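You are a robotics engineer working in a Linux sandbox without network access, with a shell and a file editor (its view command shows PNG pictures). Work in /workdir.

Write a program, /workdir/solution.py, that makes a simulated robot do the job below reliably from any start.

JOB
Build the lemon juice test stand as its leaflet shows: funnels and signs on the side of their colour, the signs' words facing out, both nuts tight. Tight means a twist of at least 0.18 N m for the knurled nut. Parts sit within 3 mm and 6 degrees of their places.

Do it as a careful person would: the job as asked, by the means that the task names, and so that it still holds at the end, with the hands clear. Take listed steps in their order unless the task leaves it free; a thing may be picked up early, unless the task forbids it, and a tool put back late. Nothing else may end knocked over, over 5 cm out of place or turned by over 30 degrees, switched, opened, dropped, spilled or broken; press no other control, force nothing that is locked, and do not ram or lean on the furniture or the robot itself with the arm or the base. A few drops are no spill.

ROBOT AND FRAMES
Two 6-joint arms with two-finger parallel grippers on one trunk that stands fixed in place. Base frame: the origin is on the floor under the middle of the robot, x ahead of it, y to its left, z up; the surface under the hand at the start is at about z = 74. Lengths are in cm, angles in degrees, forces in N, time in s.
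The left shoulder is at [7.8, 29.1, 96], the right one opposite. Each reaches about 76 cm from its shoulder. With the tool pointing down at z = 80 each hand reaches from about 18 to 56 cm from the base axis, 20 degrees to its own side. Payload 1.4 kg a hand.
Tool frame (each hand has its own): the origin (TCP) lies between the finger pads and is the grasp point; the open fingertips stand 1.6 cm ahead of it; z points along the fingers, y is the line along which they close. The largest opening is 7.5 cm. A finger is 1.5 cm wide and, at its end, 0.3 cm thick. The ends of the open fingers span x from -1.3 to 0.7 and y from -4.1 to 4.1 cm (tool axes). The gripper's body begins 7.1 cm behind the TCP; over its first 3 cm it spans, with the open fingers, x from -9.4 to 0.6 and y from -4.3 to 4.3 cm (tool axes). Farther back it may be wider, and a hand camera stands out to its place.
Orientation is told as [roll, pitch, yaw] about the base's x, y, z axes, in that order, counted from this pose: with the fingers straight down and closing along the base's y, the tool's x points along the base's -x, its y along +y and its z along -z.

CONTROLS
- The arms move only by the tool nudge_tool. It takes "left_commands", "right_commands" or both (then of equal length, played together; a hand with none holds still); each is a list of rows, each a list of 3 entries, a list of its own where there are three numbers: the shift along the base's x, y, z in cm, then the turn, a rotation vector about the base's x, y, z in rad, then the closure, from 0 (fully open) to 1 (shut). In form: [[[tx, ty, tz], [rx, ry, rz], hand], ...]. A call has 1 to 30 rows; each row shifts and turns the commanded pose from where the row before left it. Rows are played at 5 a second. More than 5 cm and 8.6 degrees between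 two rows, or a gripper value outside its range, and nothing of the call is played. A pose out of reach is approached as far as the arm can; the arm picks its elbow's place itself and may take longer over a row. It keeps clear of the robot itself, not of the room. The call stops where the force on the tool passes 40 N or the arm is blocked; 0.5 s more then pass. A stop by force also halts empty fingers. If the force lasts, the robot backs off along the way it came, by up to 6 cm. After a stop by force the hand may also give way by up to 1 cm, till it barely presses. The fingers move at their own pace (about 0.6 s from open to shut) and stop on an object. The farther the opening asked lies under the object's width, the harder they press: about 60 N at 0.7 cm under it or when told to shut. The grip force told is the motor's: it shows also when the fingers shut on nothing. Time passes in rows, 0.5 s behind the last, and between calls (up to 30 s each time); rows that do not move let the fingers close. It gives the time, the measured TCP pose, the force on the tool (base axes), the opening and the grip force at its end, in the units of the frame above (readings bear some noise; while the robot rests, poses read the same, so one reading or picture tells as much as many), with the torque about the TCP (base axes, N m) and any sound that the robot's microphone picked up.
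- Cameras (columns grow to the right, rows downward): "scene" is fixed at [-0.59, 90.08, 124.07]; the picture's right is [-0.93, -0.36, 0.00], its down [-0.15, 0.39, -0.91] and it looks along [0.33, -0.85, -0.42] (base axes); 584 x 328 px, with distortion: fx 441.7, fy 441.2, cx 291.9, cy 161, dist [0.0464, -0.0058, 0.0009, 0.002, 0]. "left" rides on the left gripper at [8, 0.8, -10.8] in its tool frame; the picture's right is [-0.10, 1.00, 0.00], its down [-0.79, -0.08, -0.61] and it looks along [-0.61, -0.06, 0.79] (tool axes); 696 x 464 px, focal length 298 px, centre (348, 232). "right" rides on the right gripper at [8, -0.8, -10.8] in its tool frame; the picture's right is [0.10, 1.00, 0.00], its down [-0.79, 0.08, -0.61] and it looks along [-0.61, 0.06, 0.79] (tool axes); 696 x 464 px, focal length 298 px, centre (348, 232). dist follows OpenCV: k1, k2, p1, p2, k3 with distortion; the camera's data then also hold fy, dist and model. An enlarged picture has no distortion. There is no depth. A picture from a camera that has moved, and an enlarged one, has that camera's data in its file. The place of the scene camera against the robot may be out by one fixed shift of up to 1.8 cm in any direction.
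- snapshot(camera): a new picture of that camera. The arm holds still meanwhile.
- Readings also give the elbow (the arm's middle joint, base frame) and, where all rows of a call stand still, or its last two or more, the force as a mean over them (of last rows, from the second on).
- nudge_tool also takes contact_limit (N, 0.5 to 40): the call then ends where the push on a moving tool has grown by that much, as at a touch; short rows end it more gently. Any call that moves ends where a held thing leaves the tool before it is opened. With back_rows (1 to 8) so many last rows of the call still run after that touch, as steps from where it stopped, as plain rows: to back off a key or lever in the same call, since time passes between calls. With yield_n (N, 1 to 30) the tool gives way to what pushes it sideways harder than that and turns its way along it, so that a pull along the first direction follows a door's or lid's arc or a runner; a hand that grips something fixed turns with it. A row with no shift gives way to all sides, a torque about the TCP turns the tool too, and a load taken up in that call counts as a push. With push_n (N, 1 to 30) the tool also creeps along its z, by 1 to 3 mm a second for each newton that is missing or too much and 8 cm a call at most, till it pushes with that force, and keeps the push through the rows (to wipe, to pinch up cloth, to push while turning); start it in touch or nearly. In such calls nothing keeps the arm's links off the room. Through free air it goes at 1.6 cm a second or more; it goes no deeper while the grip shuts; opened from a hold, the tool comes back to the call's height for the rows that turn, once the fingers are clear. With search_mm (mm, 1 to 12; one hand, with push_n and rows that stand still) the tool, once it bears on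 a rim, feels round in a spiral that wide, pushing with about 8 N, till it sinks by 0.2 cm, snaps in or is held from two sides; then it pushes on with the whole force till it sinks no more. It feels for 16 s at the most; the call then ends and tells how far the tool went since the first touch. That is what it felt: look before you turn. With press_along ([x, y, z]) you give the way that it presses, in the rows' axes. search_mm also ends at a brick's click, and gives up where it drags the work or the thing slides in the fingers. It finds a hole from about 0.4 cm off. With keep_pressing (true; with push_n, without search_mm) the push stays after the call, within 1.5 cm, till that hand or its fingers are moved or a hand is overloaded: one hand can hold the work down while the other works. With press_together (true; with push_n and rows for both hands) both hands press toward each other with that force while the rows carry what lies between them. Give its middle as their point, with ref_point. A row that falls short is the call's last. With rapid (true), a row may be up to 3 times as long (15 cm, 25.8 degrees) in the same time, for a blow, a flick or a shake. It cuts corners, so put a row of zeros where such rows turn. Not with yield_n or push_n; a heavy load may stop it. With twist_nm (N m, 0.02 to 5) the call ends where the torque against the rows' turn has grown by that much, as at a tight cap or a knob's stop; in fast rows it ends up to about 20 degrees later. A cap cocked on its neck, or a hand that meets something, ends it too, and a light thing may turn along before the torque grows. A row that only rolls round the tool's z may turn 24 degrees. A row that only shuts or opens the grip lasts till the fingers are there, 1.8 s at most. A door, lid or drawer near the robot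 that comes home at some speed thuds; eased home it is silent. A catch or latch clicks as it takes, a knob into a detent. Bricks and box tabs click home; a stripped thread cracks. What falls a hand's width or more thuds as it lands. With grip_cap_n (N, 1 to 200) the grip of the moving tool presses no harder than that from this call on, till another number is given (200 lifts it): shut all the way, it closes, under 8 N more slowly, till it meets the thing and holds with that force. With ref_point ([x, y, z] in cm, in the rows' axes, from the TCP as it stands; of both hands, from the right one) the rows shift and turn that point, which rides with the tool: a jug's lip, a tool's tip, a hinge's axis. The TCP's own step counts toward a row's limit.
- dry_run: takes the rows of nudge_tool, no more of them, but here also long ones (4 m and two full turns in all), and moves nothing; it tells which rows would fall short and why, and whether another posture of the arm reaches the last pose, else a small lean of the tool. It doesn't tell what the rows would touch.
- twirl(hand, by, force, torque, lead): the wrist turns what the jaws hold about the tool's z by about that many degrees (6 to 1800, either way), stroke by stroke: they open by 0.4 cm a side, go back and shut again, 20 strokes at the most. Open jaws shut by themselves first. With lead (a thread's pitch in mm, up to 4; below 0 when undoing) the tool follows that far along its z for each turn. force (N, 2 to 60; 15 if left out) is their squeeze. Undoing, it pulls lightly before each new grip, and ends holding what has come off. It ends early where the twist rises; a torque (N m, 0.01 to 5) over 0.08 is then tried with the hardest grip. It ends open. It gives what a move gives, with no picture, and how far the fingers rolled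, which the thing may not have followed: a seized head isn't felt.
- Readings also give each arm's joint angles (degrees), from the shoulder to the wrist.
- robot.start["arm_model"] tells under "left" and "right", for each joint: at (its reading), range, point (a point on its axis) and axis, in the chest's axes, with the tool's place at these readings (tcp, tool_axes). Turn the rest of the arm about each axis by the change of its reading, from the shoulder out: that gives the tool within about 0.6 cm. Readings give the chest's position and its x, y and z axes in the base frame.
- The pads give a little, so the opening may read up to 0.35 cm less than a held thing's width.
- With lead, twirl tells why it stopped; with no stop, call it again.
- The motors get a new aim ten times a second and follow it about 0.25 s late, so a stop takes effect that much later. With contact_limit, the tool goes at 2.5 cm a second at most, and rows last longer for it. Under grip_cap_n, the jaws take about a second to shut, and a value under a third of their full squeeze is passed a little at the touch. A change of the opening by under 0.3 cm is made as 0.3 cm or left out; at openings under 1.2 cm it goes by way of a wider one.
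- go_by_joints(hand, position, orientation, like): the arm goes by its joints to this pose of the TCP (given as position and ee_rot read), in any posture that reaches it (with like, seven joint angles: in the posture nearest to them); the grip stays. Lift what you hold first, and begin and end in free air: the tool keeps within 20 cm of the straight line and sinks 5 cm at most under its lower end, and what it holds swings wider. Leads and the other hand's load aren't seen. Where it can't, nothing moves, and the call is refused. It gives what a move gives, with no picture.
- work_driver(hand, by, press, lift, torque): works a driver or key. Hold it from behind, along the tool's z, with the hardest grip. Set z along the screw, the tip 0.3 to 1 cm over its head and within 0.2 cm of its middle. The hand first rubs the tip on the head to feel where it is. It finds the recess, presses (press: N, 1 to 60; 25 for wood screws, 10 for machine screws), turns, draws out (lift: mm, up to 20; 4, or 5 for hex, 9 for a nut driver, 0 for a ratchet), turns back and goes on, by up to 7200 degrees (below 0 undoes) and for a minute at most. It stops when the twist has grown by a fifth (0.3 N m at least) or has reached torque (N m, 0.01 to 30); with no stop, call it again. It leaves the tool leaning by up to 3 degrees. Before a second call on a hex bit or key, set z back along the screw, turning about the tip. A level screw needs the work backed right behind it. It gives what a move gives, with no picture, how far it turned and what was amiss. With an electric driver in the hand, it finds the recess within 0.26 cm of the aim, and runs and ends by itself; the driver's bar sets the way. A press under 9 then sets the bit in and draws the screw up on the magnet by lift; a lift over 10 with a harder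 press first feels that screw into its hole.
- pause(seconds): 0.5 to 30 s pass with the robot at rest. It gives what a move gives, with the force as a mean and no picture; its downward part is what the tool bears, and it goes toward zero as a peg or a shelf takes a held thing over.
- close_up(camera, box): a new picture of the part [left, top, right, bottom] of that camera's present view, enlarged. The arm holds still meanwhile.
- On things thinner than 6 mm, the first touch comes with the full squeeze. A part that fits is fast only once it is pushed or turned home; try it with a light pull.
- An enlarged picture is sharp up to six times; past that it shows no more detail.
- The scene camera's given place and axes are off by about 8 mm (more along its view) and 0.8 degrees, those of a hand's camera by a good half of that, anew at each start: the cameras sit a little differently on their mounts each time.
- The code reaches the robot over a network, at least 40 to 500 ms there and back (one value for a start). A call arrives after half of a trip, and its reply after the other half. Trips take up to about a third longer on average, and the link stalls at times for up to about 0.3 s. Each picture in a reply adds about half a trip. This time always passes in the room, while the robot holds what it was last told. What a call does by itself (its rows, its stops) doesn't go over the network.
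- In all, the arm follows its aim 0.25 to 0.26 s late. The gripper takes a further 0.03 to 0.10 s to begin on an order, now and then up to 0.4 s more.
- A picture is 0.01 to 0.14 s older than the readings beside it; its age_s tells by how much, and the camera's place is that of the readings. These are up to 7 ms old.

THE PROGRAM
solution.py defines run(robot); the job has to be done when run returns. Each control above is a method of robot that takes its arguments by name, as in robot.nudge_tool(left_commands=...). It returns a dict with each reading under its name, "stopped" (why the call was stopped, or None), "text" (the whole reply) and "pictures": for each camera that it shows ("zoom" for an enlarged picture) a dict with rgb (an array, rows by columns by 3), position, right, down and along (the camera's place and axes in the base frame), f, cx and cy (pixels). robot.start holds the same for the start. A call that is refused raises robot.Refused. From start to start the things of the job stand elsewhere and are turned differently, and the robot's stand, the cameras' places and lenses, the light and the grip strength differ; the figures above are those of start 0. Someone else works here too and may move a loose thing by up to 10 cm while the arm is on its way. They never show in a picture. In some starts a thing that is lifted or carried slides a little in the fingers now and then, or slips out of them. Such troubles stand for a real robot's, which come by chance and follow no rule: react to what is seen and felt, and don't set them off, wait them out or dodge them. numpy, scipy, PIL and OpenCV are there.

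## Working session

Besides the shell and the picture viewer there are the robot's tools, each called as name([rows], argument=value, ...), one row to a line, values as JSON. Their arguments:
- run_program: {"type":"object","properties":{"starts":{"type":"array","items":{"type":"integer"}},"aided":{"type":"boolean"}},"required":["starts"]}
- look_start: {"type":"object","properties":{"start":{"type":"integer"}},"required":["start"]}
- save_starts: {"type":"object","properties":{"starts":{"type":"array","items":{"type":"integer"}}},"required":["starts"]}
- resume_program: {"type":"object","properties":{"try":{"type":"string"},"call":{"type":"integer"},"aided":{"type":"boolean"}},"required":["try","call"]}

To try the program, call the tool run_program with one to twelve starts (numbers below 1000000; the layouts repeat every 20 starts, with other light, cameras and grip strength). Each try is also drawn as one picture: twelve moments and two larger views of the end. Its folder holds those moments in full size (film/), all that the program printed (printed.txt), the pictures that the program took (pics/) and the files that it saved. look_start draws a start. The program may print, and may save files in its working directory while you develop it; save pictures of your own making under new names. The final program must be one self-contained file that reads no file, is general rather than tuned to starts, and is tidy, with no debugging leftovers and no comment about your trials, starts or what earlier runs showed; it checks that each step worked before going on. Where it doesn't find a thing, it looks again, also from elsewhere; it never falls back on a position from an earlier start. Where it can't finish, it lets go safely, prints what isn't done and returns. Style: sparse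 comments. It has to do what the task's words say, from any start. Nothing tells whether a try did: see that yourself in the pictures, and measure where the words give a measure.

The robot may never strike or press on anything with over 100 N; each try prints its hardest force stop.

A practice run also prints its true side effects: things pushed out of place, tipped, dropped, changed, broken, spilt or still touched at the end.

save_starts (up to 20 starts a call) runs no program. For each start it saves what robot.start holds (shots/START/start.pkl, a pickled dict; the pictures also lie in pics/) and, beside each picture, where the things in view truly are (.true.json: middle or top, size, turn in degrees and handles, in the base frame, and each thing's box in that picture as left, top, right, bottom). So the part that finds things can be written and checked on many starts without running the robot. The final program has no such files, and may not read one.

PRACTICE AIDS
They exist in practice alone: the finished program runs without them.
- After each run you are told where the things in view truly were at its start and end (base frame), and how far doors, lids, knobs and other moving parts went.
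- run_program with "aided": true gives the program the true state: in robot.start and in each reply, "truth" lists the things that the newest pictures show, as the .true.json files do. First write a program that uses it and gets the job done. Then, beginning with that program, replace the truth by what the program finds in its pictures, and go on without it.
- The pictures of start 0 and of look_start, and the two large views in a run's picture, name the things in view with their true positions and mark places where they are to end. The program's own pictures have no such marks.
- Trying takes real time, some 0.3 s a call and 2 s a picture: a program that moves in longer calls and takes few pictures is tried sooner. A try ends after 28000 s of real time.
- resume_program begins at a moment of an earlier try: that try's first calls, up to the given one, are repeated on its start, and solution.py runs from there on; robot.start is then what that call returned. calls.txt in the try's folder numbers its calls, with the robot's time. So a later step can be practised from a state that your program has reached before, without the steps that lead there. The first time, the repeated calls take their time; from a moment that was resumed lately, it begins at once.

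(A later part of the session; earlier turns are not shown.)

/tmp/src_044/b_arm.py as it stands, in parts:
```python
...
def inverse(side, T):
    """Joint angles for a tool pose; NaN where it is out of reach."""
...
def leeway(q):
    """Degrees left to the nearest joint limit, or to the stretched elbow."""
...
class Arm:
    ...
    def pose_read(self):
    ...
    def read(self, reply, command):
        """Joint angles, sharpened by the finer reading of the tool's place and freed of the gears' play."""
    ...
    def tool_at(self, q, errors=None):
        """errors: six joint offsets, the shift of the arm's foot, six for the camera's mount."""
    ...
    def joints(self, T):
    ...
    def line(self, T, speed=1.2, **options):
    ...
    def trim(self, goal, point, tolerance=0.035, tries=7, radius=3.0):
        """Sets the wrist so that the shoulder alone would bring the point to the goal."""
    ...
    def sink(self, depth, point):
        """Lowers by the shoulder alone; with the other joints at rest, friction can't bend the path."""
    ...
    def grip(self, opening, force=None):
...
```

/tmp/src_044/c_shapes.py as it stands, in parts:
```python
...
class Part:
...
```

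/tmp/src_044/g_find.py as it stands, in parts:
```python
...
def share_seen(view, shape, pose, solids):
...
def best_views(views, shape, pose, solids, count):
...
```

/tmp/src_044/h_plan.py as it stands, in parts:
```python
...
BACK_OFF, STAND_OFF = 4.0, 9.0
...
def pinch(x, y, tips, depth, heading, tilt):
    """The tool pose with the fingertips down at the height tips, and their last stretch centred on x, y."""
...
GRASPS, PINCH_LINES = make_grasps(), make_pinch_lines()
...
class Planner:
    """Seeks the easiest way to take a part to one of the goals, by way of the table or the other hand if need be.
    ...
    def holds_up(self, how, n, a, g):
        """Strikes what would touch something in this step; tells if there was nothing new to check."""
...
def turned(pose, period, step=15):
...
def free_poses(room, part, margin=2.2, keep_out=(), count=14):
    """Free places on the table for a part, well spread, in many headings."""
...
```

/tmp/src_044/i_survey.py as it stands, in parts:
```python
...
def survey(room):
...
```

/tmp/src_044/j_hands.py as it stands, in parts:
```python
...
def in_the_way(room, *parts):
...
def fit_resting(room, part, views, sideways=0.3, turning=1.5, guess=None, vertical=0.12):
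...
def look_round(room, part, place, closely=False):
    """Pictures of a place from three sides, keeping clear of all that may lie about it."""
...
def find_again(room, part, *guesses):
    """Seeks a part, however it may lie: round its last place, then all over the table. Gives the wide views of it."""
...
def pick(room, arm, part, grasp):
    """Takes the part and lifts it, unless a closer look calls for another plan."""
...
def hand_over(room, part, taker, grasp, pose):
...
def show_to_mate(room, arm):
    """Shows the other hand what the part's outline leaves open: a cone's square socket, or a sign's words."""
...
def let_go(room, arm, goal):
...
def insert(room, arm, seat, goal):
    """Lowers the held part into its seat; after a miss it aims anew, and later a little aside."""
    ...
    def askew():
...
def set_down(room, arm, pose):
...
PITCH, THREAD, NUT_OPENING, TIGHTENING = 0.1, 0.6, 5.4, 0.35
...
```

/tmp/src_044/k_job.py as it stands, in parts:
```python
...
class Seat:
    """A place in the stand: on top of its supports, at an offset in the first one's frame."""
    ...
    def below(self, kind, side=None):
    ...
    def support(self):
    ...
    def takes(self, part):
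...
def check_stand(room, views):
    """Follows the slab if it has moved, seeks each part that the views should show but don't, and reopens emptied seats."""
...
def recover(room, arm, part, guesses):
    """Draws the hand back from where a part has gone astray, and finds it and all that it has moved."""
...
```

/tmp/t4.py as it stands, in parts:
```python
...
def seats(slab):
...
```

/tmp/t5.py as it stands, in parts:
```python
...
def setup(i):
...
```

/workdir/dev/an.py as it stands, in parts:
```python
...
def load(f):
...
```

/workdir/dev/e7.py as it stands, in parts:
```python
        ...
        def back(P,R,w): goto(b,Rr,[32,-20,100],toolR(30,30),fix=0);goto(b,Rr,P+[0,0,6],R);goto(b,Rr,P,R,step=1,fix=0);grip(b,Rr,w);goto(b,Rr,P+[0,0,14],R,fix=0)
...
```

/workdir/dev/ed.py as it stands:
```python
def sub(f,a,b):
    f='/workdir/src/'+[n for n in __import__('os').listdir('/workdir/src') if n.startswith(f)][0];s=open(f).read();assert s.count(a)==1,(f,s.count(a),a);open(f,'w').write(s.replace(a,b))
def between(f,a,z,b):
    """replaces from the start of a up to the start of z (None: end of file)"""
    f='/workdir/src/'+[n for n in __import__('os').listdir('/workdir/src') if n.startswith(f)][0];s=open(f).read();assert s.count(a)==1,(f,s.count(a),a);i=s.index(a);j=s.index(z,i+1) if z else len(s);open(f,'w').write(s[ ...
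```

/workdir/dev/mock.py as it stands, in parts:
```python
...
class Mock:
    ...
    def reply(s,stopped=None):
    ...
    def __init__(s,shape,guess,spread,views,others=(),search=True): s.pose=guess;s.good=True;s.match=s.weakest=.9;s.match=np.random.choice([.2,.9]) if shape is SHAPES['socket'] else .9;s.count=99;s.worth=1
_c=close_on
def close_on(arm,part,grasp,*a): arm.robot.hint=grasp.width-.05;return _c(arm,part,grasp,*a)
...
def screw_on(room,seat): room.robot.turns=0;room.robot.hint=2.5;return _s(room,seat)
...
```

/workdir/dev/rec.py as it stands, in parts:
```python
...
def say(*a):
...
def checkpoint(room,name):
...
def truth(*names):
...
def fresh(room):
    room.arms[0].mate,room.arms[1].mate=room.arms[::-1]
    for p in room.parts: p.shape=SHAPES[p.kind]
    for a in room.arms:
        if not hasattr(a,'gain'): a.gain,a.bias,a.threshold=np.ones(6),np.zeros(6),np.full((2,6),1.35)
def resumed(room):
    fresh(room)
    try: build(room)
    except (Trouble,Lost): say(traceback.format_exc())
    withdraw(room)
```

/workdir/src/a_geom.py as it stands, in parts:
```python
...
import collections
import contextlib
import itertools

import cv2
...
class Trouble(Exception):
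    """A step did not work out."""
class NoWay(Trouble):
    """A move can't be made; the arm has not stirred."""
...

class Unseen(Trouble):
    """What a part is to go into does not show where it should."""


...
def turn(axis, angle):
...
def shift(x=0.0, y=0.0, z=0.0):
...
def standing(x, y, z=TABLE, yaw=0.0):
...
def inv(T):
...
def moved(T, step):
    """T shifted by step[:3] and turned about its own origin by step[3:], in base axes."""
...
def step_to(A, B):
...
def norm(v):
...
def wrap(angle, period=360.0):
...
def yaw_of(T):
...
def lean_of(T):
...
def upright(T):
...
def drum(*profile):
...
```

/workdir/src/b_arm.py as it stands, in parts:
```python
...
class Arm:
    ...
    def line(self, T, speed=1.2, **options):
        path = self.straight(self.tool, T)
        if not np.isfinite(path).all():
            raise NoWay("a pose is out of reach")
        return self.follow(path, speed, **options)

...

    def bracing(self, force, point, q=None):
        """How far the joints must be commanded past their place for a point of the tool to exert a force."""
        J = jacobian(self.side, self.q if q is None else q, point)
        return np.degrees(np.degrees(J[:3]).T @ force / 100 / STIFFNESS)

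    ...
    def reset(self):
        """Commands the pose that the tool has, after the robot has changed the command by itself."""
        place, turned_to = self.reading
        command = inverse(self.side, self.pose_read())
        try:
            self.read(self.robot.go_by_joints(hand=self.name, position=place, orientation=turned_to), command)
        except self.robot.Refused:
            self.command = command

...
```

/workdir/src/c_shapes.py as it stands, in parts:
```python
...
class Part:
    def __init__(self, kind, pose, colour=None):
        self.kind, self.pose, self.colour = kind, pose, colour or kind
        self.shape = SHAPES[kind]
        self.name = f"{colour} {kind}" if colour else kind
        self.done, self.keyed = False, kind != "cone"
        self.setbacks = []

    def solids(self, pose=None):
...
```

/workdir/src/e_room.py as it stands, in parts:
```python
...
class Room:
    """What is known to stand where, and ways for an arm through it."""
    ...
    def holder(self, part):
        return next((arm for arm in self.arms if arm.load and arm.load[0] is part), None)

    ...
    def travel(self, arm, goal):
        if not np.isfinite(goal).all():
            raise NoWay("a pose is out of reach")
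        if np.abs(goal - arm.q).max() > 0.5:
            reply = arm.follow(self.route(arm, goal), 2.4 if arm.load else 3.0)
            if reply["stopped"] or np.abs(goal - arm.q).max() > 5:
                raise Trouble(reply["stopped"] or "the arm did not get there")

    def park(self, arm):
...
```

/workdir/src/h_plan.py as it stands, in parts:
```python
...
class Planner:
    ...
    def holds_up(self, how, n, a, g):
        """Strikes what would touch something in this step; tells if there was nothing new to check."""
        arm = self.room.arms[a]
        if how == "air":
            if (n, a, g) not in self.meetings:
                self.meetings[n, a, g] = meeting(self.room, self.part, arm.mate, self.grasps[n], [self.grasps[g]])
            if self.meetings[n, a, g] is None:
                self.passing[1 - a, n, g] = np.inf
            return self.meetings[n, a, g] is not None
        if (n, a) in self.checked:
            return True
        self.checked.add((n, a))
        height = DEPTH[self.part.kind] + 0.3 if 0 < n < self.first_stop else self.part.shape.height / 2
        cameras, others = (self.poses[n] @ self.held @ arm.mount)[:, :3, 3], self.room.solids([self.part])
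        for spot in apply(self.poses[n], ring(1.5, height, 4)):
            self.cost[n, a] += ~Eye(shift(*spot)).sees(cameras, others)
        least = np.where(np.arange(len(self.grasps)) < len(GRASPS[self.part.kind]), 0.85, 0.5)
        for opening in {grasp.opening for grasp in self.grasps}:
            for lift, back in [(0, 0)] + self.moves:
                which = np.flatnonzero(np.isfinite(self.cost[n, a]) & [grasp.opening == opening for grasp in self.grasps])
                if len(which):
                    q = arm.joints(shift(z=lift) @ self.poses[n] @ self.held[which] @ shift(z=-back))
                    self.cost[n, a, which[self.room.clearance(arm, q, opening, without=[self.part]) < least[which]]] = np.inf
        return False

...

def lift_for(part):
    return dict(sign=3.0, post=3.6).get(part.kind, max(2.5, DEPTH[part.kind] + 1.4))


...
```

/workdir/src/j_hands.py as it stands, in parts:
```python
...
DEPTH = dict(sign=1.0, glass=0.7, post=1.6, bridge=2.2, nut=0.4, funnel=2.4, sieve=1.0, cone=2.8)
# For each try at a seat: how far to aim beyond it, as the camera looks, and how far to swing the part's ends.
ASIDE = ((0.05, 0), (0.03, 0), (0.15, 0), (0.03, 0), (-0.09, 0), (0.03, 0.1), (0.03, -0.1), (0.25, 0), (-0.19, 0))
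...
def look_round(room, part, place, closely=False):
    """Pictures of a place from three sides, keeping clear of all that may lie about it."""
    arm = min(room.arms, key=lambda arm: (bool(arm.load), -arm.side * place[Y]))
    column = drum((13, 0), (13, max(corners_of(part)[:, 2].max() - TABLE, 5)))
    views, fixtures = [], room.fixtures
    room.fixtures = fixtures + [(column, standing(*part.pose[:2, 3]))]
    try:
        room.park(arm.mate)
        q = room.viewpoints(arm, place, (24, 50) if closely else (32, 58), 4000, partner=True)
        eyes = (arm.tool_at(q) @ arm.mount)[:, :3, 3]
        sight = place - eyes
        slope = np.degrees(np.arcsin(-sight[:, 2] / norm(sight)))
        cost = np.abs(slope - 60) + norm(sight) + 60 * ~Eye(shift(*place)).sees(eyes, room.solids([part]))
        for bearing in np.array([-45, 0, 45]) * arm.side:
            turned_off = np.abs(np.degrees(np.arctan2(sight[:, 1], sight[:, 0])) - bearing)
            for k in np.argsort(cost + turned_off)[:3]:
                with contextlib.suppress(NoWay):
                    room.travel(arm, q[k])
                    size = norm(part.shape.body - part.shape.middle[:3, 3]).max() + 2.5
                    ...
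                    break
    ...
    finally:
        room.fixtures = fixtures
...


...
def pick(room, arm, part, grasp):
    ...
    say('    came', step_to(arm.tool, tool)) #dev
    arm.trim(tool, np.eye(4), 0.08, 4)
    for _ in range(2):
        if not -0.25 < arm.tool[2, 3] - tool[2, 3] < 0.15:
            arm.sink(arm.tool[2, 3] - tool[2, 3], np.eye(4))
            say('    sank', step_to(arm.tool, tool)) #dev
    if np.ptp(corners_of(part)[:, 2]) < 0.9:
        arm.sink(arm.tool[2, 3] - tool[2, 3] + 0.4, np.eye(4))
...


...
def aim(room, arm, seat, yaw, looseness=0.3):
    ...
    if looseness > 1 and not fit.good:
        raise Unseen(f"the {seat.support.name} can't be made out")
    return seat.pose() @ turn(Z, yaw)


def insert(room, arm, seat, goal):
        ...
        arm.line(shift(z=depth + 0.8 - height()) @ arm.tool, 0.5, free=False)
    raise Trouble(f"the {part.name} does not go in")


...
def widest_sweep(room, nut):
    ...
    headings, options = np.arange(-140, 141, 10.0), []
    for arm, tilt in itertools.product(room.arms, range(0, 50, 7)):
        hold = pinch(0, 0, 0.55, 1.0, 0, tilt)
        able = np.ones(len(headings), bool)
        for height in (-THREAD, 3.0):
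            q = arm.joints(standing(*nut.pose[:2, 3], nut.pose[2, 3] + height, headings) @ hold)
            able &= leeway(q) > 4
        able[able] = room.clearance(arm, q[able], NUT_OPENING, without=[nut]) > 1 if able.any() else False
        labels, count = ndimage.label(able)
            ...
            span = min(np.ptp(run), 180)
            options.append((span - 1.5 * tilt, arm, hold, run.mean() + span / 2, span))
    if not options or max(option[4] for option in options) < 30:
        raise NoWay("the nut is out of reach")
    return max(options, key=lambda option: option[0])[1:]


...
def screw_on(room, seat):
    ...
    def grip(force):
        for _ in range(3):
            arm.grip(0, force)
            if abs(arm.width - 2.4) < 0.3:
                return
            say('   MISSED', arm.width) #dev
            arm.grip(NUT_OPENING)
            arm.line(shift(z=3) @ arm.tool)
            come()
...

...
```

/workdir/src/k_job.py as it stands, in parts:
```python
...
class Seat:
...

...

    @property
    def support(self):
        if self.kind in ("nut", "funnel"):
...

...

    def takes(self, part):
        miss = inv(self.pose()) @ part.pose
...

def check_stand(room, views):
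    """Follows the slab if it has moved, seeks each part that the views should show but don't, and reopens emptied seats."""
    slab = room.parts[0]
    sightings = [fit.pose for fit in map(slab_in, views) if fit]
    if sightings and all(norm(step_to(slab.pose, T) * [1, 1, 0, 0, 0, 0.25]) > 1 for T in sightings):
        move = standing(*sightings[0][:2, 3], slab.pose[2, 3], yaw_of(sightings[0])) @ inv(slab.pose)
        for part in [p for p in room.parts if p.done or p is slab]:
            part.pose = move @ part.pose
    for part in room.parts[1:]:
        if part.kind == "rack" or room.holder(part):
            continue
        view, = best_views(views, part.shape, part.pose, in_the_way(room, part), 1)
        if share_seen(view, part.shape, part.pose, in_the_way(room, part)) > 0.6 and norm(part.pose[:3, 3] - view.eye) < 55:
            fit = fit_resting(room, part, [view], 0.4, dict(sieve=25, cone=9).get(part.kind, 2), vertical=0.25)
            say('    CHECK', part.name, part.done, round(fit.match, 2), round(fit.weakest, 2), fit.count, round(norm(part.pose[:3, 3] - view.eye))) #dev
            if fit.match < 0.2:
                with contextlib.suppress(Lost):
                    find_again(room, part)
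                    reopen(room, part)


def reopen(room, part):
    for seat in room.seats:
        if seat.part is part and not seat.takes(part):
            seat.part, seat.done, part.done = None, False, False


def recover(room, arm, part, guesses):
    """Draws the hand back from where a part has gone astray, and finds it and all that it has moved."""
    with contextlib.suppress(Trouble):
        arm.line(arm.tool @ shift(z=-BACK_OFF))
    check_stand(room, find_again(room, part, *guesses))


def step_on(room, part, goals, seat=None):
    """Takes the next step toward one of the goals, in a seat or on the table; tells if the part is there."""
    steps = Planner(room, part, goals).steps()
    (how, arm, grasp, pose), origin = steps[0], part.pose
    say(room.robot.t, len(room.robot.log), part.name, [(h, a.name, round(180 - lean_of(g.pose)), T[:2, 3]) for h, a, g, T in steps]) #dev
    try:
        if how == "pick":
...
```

```bash
cd /workdir && python3 - <<'EOF'
exec(open('/workdir/dev/ed.py').read())
sub('a_','import contextlib\n','import contextlib\nimport copy\n')
sub('a_','''class Unseen(Trouble):
    """What a part is to go into does not show where it should."""''','''class Amiss(Trouble):
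    """What a part is to go into does not show where it should, or does not take it."""''')
sub('b_','''        if not np.isfinite(path).all():
            raise NoWay("a pose is out of reach")''','''        if not np.isfinite(path).all() or leeway(path[-1]) < -5:
            raise NoWay("a pose is out of reach")''')
sub('b_','''        command = inverse(self.side, self.pose_read())
''','''        command = inverse(self.side, self.pose_read())
        command = command if np.isfinite(command).all() else self.q
''')
sub('b_','''    def bracing(self, force, point, q=None):''','''    def settle(self, tool):
        """Takes up what friction has left of the way to a pose."""
        self.trim(tool, np.eye(4), 0.08, 4)
        for _ in range(2):
            if not -0.25 < self.tool[2, 3] - tool[2, 3] < 0.15:
                self.sink(self.tool[2, 3] - tool[2, 3], np.eye(4))
                say('    sank', step_to(self.tool, tool)) #dev

    def bracing(self, force, point, q=None):''')
sub('e_','''            if reply["stopped"] or np.abs(goal - arm.q).max() > 5:''','''            if reply["stopped"] or norm(step_to(arm.tool, arm.tool_at(goal)) * [1, 1, 1, 0.3, 0.3, 0.3]) > 3:''')
sub('j_','''    arm.trim(tool, np.eye(4), 0.08, 4)
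    for _ in range(2):
        if not -0.25 < arm.tool[2, 3] - tool[2, 3] < 0.15:
            arm.sink(arm.tool[2, 3] - tool[2, 3], np.eye(4))
            say('    sank', step_to(arm.tool, tool)) #dev
''','''    arm.settle(tool)
''')
sub('j_','''                with contextlib.suppress(NoWay):
                    room.travel(arm, q[k])''','''                with contextlib.suppress(Trouble):
                    room.travel(arm, q[k])''')
sub('j_','raise Unseen(','raise Amiss(')
sub('j_','raise Trouble(f"the {part.name} does not go in")','raise Amiss(f"the {part.name} does not go in")')
sub('j_','''    for arm, tilt in itertools.product(room.arms, range(0, 50, 7)):
        hold = pinch(0, 0, 0.55, 1.0, 0, tilt)
        able = np.ones(len(headings), bool)
        for height in (-THREAD, 3.0):
            q = arm.joints(standing(*nut.pose[:2, 3], nut.pose[2, 3] + height, headings) @ hold)
            able &= leeway(q) > 4
''','''    for arm, tilt, bend in itertools.product(room.arms, range(0, 50, 7), (41, 48, 55)):
        hold = pinch(0, 0, 0.55, 1.0, 0, tilt)
        able = np.ones(len(headings), bool)
        for height in (3.0, -THREAD):
            q = arm.joints(standing(*nut.pose[:2, 3], nut.pose[2, 3] + height, headings) @ hold)
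            able &= leeway(q) > 4
        able &= q[:, 2] > bend + 5
''')
sub('j_','options.append((span - 1.5 * tilt, arm,','options.append((span - 1.5 * tilt + 3 * bend, arm,')
sub('j_','''    if not options or max(option[4] for option in options) < 30:
        raise NoWay("the nut is out of reach")''','''    options = [option for option in options if option[4] >= 30]
    if not options:
        raise NoWay("the nut is out of reach")''')
sub('j_','''        for _ in range(3):
            arm.grip(0, force)
''','''        for _ in range(3):
            tool = standing(*nut.pose[:3, 3], start) @ hold
            say('   off', step_to(arm.tool, tool), arm.q[2].round()) #dev
            if norm(step_to(arm.tool, tool)[:3]) > 0.3:
                arm.settle(tool)
            arm.grip(0, force)
''')
sub('c_','''        self.setbacks = []
''','''        self.setbacks, self.margin = [], 0.85
''')
sub('h_','least = np.where(np.arange(len(self.grasps)) < len(GRASPS[self.part.kind]), 0.85, 0.5)','least = self.part.margin * np.where(np.arange(len(self.grasps)) < len(GRASPS[self.part.kind]), 1, 0.6)')
sub('h_','''def lift_for(part):''','''def within_grasp(room, part, poses):
    """Those of the poses from which a hand could take the part."""
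    found = []
    for pose in poses:
        planner = Planner(room, Part(part.kind, pose), [])
        planner.part.margin = 1.1
        for a in range(2):
            planner.holds_up("pick", 0, a, 0)
        if np.isfinite(planner.cost).any():
            found.append(pose)
    return found


def lift_for(part):''')
between('k_','def check_stand(room, views):','def recover(','''def check_stand(room, views):
    """Follows the slab if it has moved, seeks each part that the views should show but don't, and reopens emptied seats."""
    slab = room.parts[0]
    sightings = [fit.pose for fit in map(slab_in, views) if fit]
    if sightings and all(norm(step_to(slab.pose, T) * [1, 1, 0, 0, 0, 0.25]) > 1 for T in sightings):
        move = standing(*sightings[0][:2, 3], slab.pose[2, 3], yaw_of(sightings[0])) @ inv(slab.pose)
        for part in [p for p in room.parts if p.done or p is slab]:
            part.pose = move @ part.pose
    for part in room.parts[1:]:
        if part.kind == "rack" or room.holder(part) or not views:
            continue
        others = in_the_way(room, part)
        view, = best_views(views, part.shape, part.pose, others, 1)
        if part.done and part.kind in TURNING:
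            see_turn(room, part, views)
        if share_seen(view, part.shape, part.pose, others) > 0.6 and norm(part.pose[:3, 3] - view.eye) < 55:
            fit = fit_resting(room, part, [view], 0.4, TURNING.get(part.kind, 2), vertical=0.25)
            say('    CHECK', part.name, part.done, round(fit.match, 2), round(fit.weakest, 2), fit.count, round(norm(part.pose[:3, 3] - view.eye))) #dev
            if fit.match < 0.2:
                with contextlib.suppress(Lost):
                    find_again(room, part)
    reopen(room)


def see_turn(room, part, views):
    """Notes how far a funnel, a sieve or a cone has turned in its seat, if the views agree on it."""
    riders = [seat.part for seat in room.seats if seat.part and seat.support is part]
    if part.kind == "sieve" and riders:
        return
    fits = [fit_resting(room, part, [view], 0.3, TURNING[part.kind], vertical=0.25) for view in views]
    turns = [wrap(yaw_of(inv(part.pose) @ fit.pose), 30 if part.kind == "cone" else part.shape.period) for fit in fits if fit.good]
    say('    TURN', part.name, np.array(turns)) #dev
    if len(turns) > 1 and np.ptp(turns) < 4:
        for turned_too in [part] + [seat.support for seat in room.seats if seat.part is part and seat.kind == "cone"]:
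            turned_too.pose = turned_too.pose @ turn(Z, np.median(turns))


def reopen(room):
    """Gives up each seat whose part has left its place, and those that rest on it."""
    for seat in [seat for seat in room.seats if seat.part and not seat.takes(seat.part)]:
        say('    REOPEN', seat.name, step_to(seat.pose(), seat.part.pose)) #dev
        seat.part.done = False
    for seat in room.seats:
        if seat.part and seat.kind in ("sieve", "cone") and not seat.support.done:
            seat.part.done = False
    for seat in room.seats:
        if seat.part and not seat.part.done:
            seat.part, seat.done = None, False


''')
EOF
grep -n "def best_views" -A14 src/g_find.py; grep -n "sieve=25" src/*.py
```

```text
95:def best_views(views, shape, pose, solids, count):
96-    return sorted(views, key=lambda view: -share_seen(view, shape, pose, solids) ** 3 * view.scale(pose[:3, 3]))[:count]
97-
98-
99-def tab_yaw(poll, pose):
100-    yaws = np.arange(0, 360, 3.0)
101-    tab = grid((-0.4, 0.4), (-5.0, -5.8), [4.9])
102-    share, body = (poll(apply(standing(*pose[:3, 3], yaws), tab * [wide, 1, 1]))[0] for wide in (1, 4))
103-    return yaws[ndimage.gaussian_filter1d(share.mean(1) - 0.4 * body.mean(1), 1.5, mode="wrap").argmax()]
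104-
105-
106-def find_bridge(views, area, solids):
107-    xs, ys = np.arange(area[0], area[1], 0.4), np.arange(area[2], area[3], 0.4)
108-    cells = grid(xs, ys, [TABLE + BRIDGE_TOP])
109-    share, _ = Poll(views, "bridge", solids)(cells)
src/j_hands.py:3:GRIP_FORCE = dict(sign=25, glass=14, post=30, bridge=30, nut=25, funnel=30, sieve=25, cone=20)
src/j_hands.py:96:        fit = fit_resting(room, part, views, 0.4, dict(sieve=25, cone=9).get(part.kind, 2), guess, 0.3)
src/j_hands.py:144:    fit = fit_resting(room, part, [view], 0.4, 3 if part.keyed and part.kind == "cone" else dict(sieve=25, cone=9).get(part.kind, 3))
```

```bash
cd /workdir && python3 - <<'EOF'
exec(open('/workdir/dev/ed.py').read())
sub('j_','''# For each try at a seat''','''# How far off a part's heading may be thought, where it shows little.
DOUBT = dict(sieve=25, cone=9)
# For each try at a seat''')
sub('j_','dict(sieve=25, cone=9).get(part.kind, 2), guess','DOUBT.get(part.kind, 2), guess')
sub('j_','else dict(sieve=25, cone=9).get(part.kind, 3))','else DOUBT.get(part.kind, 3))')
between('k_','    def takes(self, part):',None,'''    def askew(self, part):
        return abs(wrap(yaw_of(inv(self.pose()) @ part.pose), part.shape.period)) if part.shape.period else 0

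    def takes(self, part):
        miss, low = inv(self.pose()) @ part.pose, -0.45 - THREAD * (self.kind == "nut")
        return part.keyed and norm(miss[:2, 3]) < 0.7 and low < miss[2, 3] < 0.45 and self.askew(part) < 4.5 and lean_of(miss) < 6


def make_seats(room):
    return [Seat(room, kind, side) for kind in ("sign", "glass", "post", "bridge", "nut", "funnel", "sieve", "cone")
            for side in ((0,) if kind == "bridge" else (1, -1))]


def next_seat(room):
    return next((seat for seat in room.seats if not seat.done), None)


def see_turn(room, seat, views):
    """Notes how far a funnel, a sieve or a cone has turned in its seat, if the views agree; a cone takes its sieve along."""
    part = seat.part
    fits = [fit_resting(room, part, [view], 0.3, DOUBT.get(part.kind, 8), vertical=0.25) for view in views]
    turns = [wrap(yaw_of(inv(part.pose) @ fit.pose), 30 if part.kind == "cone" else part.shape.period) for fit in fits if fit.good]
    say('    TURN', part.name, np.array(turns), round(seat.askew(part), 1)) #dev
    if len(turns) > 1 and np.ptp(turns) < 4:
        for turning in (part, seat.support) if part.kind == "cone" else (part,):
            turning.pose = turning.pose @ turn(Z, np.median(turns))


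def check_stand(room, views):
    """Follows the slab if it has moved, seeks each part that the views should show but don't, and reopens spoilt seats."""
    slab, strays = room.parts[0], []
    sightings = [fit.pose for fit in map(slab_in, views) if fit]
    if sightings and all(norm(step_to(slab.pose, T) * [1, 1, 0, 0, 0, 0.25]) > 1 for T in sightings):
        move = standing(*sightings[0][:2, 3], slab.pose[2, 3], yaw_of(sightings[0])) @ inv(slab.pose)
        for part in [p for p in room.parts if p.done or p is slab]:
            part.pose = move @ part.pose
    stacked = [seat for seat in room.seats if seat.part and seat.kind in ("funnel", "sieve", "cone")]
    for seat in stacked:
        if seat.kind != "sieve" or not seat.above():
            see_turn(room, seat, views)
    for part in [p for p in room.parts[1:] if views and p.kind != "rack" and not room.holder(p)]:
        others = in_the_way(room, part)
        view, = best_views(views, part.shape, part.pose, others, 1)
        if share_seen(view, part.shape, part.pose, others) > 0.6 and norm(part.pose[:3, 3] - view.eye) < 55:
            fit = fit_resting(room, part, [view], 0.4, DOUBT.get(part.kind, 2), vertical=0.25)
            say('    CHECK', part.name, part.done, round(fit.match, 2), round(fit.weakest, 2), fit.count, round(norm(part.pose[:3, 3] - view.eye))) #dev
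            if fit.match < 0.2:
                with contextlib.suppress(Lost):
                    find_again(room, part)
                    strays.append(part)
    for seat in room.seats[::-1]:
        if seat.part and (not seat.takes(seat.part) if seat.part in strays else seat in stacked and seat.askew(seat.part) > 5):
            reopen(room, seat)


def reopen(room, seat):
    """Gives up a seat, after taking off what is stacked on its part."""
    say('    REOPEN', seat.name, step_to(seat.pose(), seat.part.pose)) #dev
    above = seat.above()
    if above:
        rider = above.part
        reopen(room, above)
        rider.keyed = rider.kind != "cone"
        put_aside(room, rider)
    if seat.part:
        seat.part.done, seat.part, seat.done = False, None, False


def recover(room, arm, part, guesses):
    """Draws the hand back from where a part has gone astray, and finds it and all that it has moved."""
    with contextlib.suppress(Trouble):
        arm.line(arm.tool @ shift(z=-BACK_OFF))
    check_stand(room, find_again(room, part, *guesses))


def step_on(room, part, goals, seat=None):
    """Takes the next step toward one of the goals, in a seat or on the table; tells if the part is there."""
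    empty_hands(room, part)
    steps = Planner(room, part, goals).steps()
    (how, arm, grasp, pose), origin = steps[0], part.pose
    say(room.robot.t, len(room.robot.log), part.name, [(h, a.name, round(180 - lean_of(g.pose)), T[:2, 3]) for h, a, g, T in steps]) #dev
    try:
        if how == "pick":
            pick(room, arm, part, grasp)
        elif seat and not part.keyed:
            show_to_mate(room, room.holder(part))
            return False
        elif how == "air":
            hand_over(room, part, arm, grasp, pose)
        elif how == "table" or not seat:
            set_down(room, arm, pose)
        else:
            insert(room, arm, seat, pose)
            let_go(room, arm, pose)
            say('    result', step_to(seat.pose(), part.pose), seat.takes(part)); truth(part.kind) #dev
            return seat.takes(part)
        return how == "seat"
    except Trouble as trouble:
        say('    TROUBLE', trouble) #dev
        part.setbacks.append((arm, pose @ grasp.pose))
        with contextlib.suppress(Trouble):
            if isinstance(trouble, Astray):
                recover(room, arm, part, [origin, pose])
                return bool(seat) and seat.takes(part)
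            if isinstance(trouble, Amiss):
                part.keyed = part.keyed and part.kind != "cone"
                check_stand(room, look_round(room, seat.support, seat.pose()[:3, 3], closely=seat.kind in ("sieve", "cone")))
        return False


def put_aside(room, part, places=None):
    places = free_poses(room, part) if places is None else places
    if not (places and any(step_on(room, part, places) for _ in range(10))):
        raise NoWay(f"there is no place for the {part.name}")


def empty_hands(room, but=None):
    for arm in room.arms:
        if arm.load and arm.load[0] is not but and not room.holder(but):
            put_aside(room, arm.load[0])


def make_way(room, part, goals):
    """Moves aside the nearest loose part that keeps the hands from this one; tells if there was one."""
    parts = room.parts
    loose = [p for p in parts if p is not part and not p.done and p.kind not in ("slab", "rack", "sign")]
    loose.sort(key=lambda p: norm(p.pose[:2, 3] - part.pose[:2, 3]))
    for count, other in enumerate(loose[:4]):
        with contextlib.suppress(NoWay):
            try:
                room.parts = [p for p in parts if p not in loose[:count + 1]]
                Planner(room, part, goals).steps()
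            finally:
                room.parts = parts
            put_aside(room, other, free_poses(room, other, keep_out=[(drum((20, 0), (20, 9)), upright(part.pose))]))
            return True
    return False


def look_ahead(room):
    """Moves aside, while there is room for it, each part that the growing stand would keep the hands from."""
    future = copy.copy(room)
    future.parts, future.seats = [p for p in room.parts if p.kind in ("slab", "rack")], make_seats(future)
    for seat in future.seats:
        for part in room.parts:
            if part.kind == seat.kind not in ("sign", "post") and seat.side < 1 and not within_grasp(future, part, [part.pose]):
                say('AHEAD', part.name, part.pose[:2, 3]) #dev
                with contextlib.suppress(NoWay):
                    put_aside(room, part, within_grasp(future, part, free_poses(room, part)[::1 if part.kind == "bridge" else 5]))
        seat.part = Part(seat.kind, seat.pose())
        future.parts.append(seat.part)


def find_missing(room):
    listed = collections.Counter((part.kind, part.colour) for part in room.parts)
    for kind, colour in (collections.Counter((seat.kind, seat.colour) for seat in room.seats) - listed).elements():
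        part = Part(kind, standing(45, 0), None if colour == kind else colour)
        find_again(room, part)
        room.parts.append(part)


def fill(room, seat):
    """Puts a part in the seat, unless an earlier seat turns out to be empty."""
    free = [p for p in room.parts if (p.kind, p.colour) == (seat.kind, seat.colour) and not p.done]
    part = min(free, key=lambda p: (not room.holder(p), norm(p.pose[:2, 3] - seat.pose()[:2, 3])))
    for _ in range(24):
        goals = turned(seat.pose(), 30 if part.kind == "cone" and not part.keyed else part.shape.period)
        try:
            if step_on(room, part, goals, seat):
                part.done, seat.part = True, part
        except NoWay:
            if not make_way(room, part, goals):
                if part.margin < 0.5:
                    raise
                part.margin = 0.4
        if seat.part or seat is not next_seat(room):
            return
    raise Trouble(f"the {part.name} could not be put in its place")


def fasten(room, seat):
    empty_hands(room)
    try:
        screw_on(room, seat)
        seat.done = True
    except Trouble as trouble:
        say('    TROUBLE', trouble) #dev
        for arm in room.arms:
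            arm.grip(NUT_OPENING)
        with contextlib.suppress(Trouble):
            find_again(room, seat.part)
        if not seat.takes(seat.part):
            reopen(room, seat)


def build(room):
    """Fills the seats in their order and looks the stand over, till nothing is left to do."""
    for _ in range(len(room.seats) + 14):
        seat = next_seat(room)
        if not seat:
            bridge = room.seats[0].below("bridge")
            with contextlib.suppress(Trouble):
                check_stand(room, look_round(room, bridge, bridge.pose[:3, 3]))
            if not next_seat(room):
                return
            continue
        if not seat.part:
            fill(room, seat)
        if seat.part and seat.kind == "nut":
            fasten(room, seat)
        else:
            seat.done = bool(seat.part)
        checkpoint(room, f'{seat.kind}{seat.side}') #dev


def withdraw(room):
    """Sets down whatever is still held and draws both hands back."""
    with contextlib.suppress(Exception):
        empty_hands(room)
    for arm in room.arms + room.arms[:1]:
        with contextlib.suppress(Exception):
            room.park(arm)


def run(robot):
    room = Room(robot)
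    room.seats = make_seats(room)
    try:
        survey(room)
        find_missing(room)
        checkpoint(room, 'survey') #dev
        look_ahead(room)
        build(room)
    except Exception as trouble:
        say(traceback.format_exc()) #dev
        print(f"Stopped: {trouble}.")
    withdraw(room)
    left = [seat.name for seat in room.seats if not seat.done]
    print("Not done: " + ", ".join(left) if left else "The stand is built.")
''')
sub('k_','''    @property
    def support(self):''','''    def above(self):
        """The filled seat that is stacked on this one."""
        kind = dict(funnel="sieve", sieve="cone").get(self.kind)
        return next((s for s in self.room.seats if (s.kind, s.side) == (kind, self.side) and s.part), None)

    @property
    def support(self):''')
sub('e_','''        return next((arm for arm in self.arms if arm.load and arm.load[0] is part), None)''','''        return next((arm for arm in self.arms if arm.load and arm.load[0] is part), None)''')
EOF
sed -i 's/    try: build(room)/    try: look_ahead(room);build(room)/' dev/mock.py; sed -i "s/    for p in room.parts: p.shape=SHAPES\[p.kind\]/    for p in room.parts: p.shape=SHAPES[p.kind];p.margin=getattr(p,'margin',.85)/" dev/rec.py
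sed -i 's/^_c=close_on/slab_in=lambda v:None\nread_sign=lambda v,T:(T,True)\n_c=close_on/' dev/mock.py
export OMP_NUM_THREADS=1 OPENBLAS_NUM_THREADS=1
(timeout 550 python3 dev/mock.py 0 6 14 1 2 3 4 5 7 8 > /tmp/m1.txt 2>&1 &) ; timeout 550 python3 dev/mock.py 9 10 11 12 13 15 16 17 18 19 > /tmp/m2.txt 2>&1; sleep 5; grep -h -E "layout|TROUBLE|Error|Trouble|AHEAD|NoWay" /tmp/m1.txt /tmp/m2.txt
```

```text
AHEAD bridge [30.9  4.5]
AHEAD cone [21.5  0.7]
layout 0 sim 1287 calls 788 cpu 17
AHEAD bridge [32.9 -5.1]
layout 6 sim 1149 calls 775 cpu 13
AHEAD bridge [30.5 -3.7]
AHEAD cone [ 22.9 -10.4]
layout 14 sim 1142 calls 734 cpu 22
AHEAD bridge [28.2 -7. ]
layout 1 sim 1223 calls 772 cpu 16
AHEAD bridge [32.6  8.6]
layout 2 sim 1123 calls 767 cpu 13
layout 3 sim 1280 calls 902 cpu 71
layout 4 sim 1037 calls 728 cpu 9
layout 5 sim 1248 calls 882 cpu 57
layout 7 sim 1173 calls 834 cpu 33
layout 8 sim 1385 calls 879 cpu 33
layout 9 sim 1150 calls 838 cpu 34
layout 10 sim 1156 calls 874 cpu 28
layout 11 sim 1303 calls 870 cpu 108
layout 12 sim 1152 calls 788 cpu 17
layout 13 sim 1469 calls 1089 cpu 61
layout 15 sim 1317 calls 929 cpu 54
AHEAD bridge [32.5 11.2]
layout 16 sim 1162 calls 809 cpu 18
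layout 17 sim 1063 calls 768 cpu 15
AHEAD bridge [33.3  3.9]
layout 18 sim 1085 calls 746 cpu 12
layout 19 sim 1220 calls 872 cpu 82
```

```bash
cd /workdir && cat > /tmp/p8.py <<'EOF'
exec(open('/tmp/t5.py').read().split("if __name__")[0])
for i in range(20):
    room=setup(i);future=copy.copy(room);future.parts,future.seats=[p for p in room.parts if p.kind in('slab','rack')],make_seats(future);out=[]
    for seat in future.seats:
        for part in room.parts:
            if part.kind==seat.kind not in('sign','post') and seat.side<1:
                res=[]
                for m in (1.1,1.0,.85,.4):
                    P=Planner(future,Part(part.kind,part.pose),[]);P.part.margin=m
                    for a in range(2): P.holds_up('pick',0,a,0)
                    res.append(int(np.isfinite(P.cost).sum()))
                if min(res)<3: out.append((part.name,res))
        seat.part=Part(seat.kind,seat.pose());future.parts.append(seat.part)
    print(i,out)
EOF
python3 /tmp/p8.py
```

```text
0 [('bridge', [0, 2, 2, 4]), ('cone', [0, 0, 0, 5])]
1 [('bridge', [0, 3, 3, 3])]
2 [('bridge', [0, 9, 9, 10])]
3 []
4 []
5 []
6 [('bridge', [0, 6, 6, 8])]
7 []
8 [('bridge', [2, 7, 7, 9]), ('cone', [2, 2, 2, 2])]
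9 []
10 []
11 [('glass', [2, 2, 6, 6])]
12 []
13 []
14 [('bridge', [0, 2, 2, 2]), ('cone', [0, 1, 1, 5])]
15 []
16 [('bridge', [0, 6, 6, 6])]
17 [('bridge', [2, 9, 9, 9])]
18 [('bridge', [0, 7, 7, 8])]
19 []
```

```bash
cd /workdir && python3 - <<'EOF'
exec(open('/workdir/dev/ed.py').read())
sub('h_','planner.part.margin = 1.1','planner.part.margin = 1.0')
EOF
sed -i 's/    try: build(room)/    try: look_ahead(room) if not room.seats[0].done else None;build(room)/' dev/rec.py; python3 dev/mock.py 14 | tail -3; python3 mk.py
```

```text
1066.300000000003 685 cone [('pick', 'right', 21, [ 35.44, -25.  ])), ('seat', 'right', 21, [42.59,  2.78]))]
1076.000000000003 693 cone [('seat', 'right', 21, [42.59,  2.78]))]
layout 14 sim 1111 calls 720 cpu 13
```

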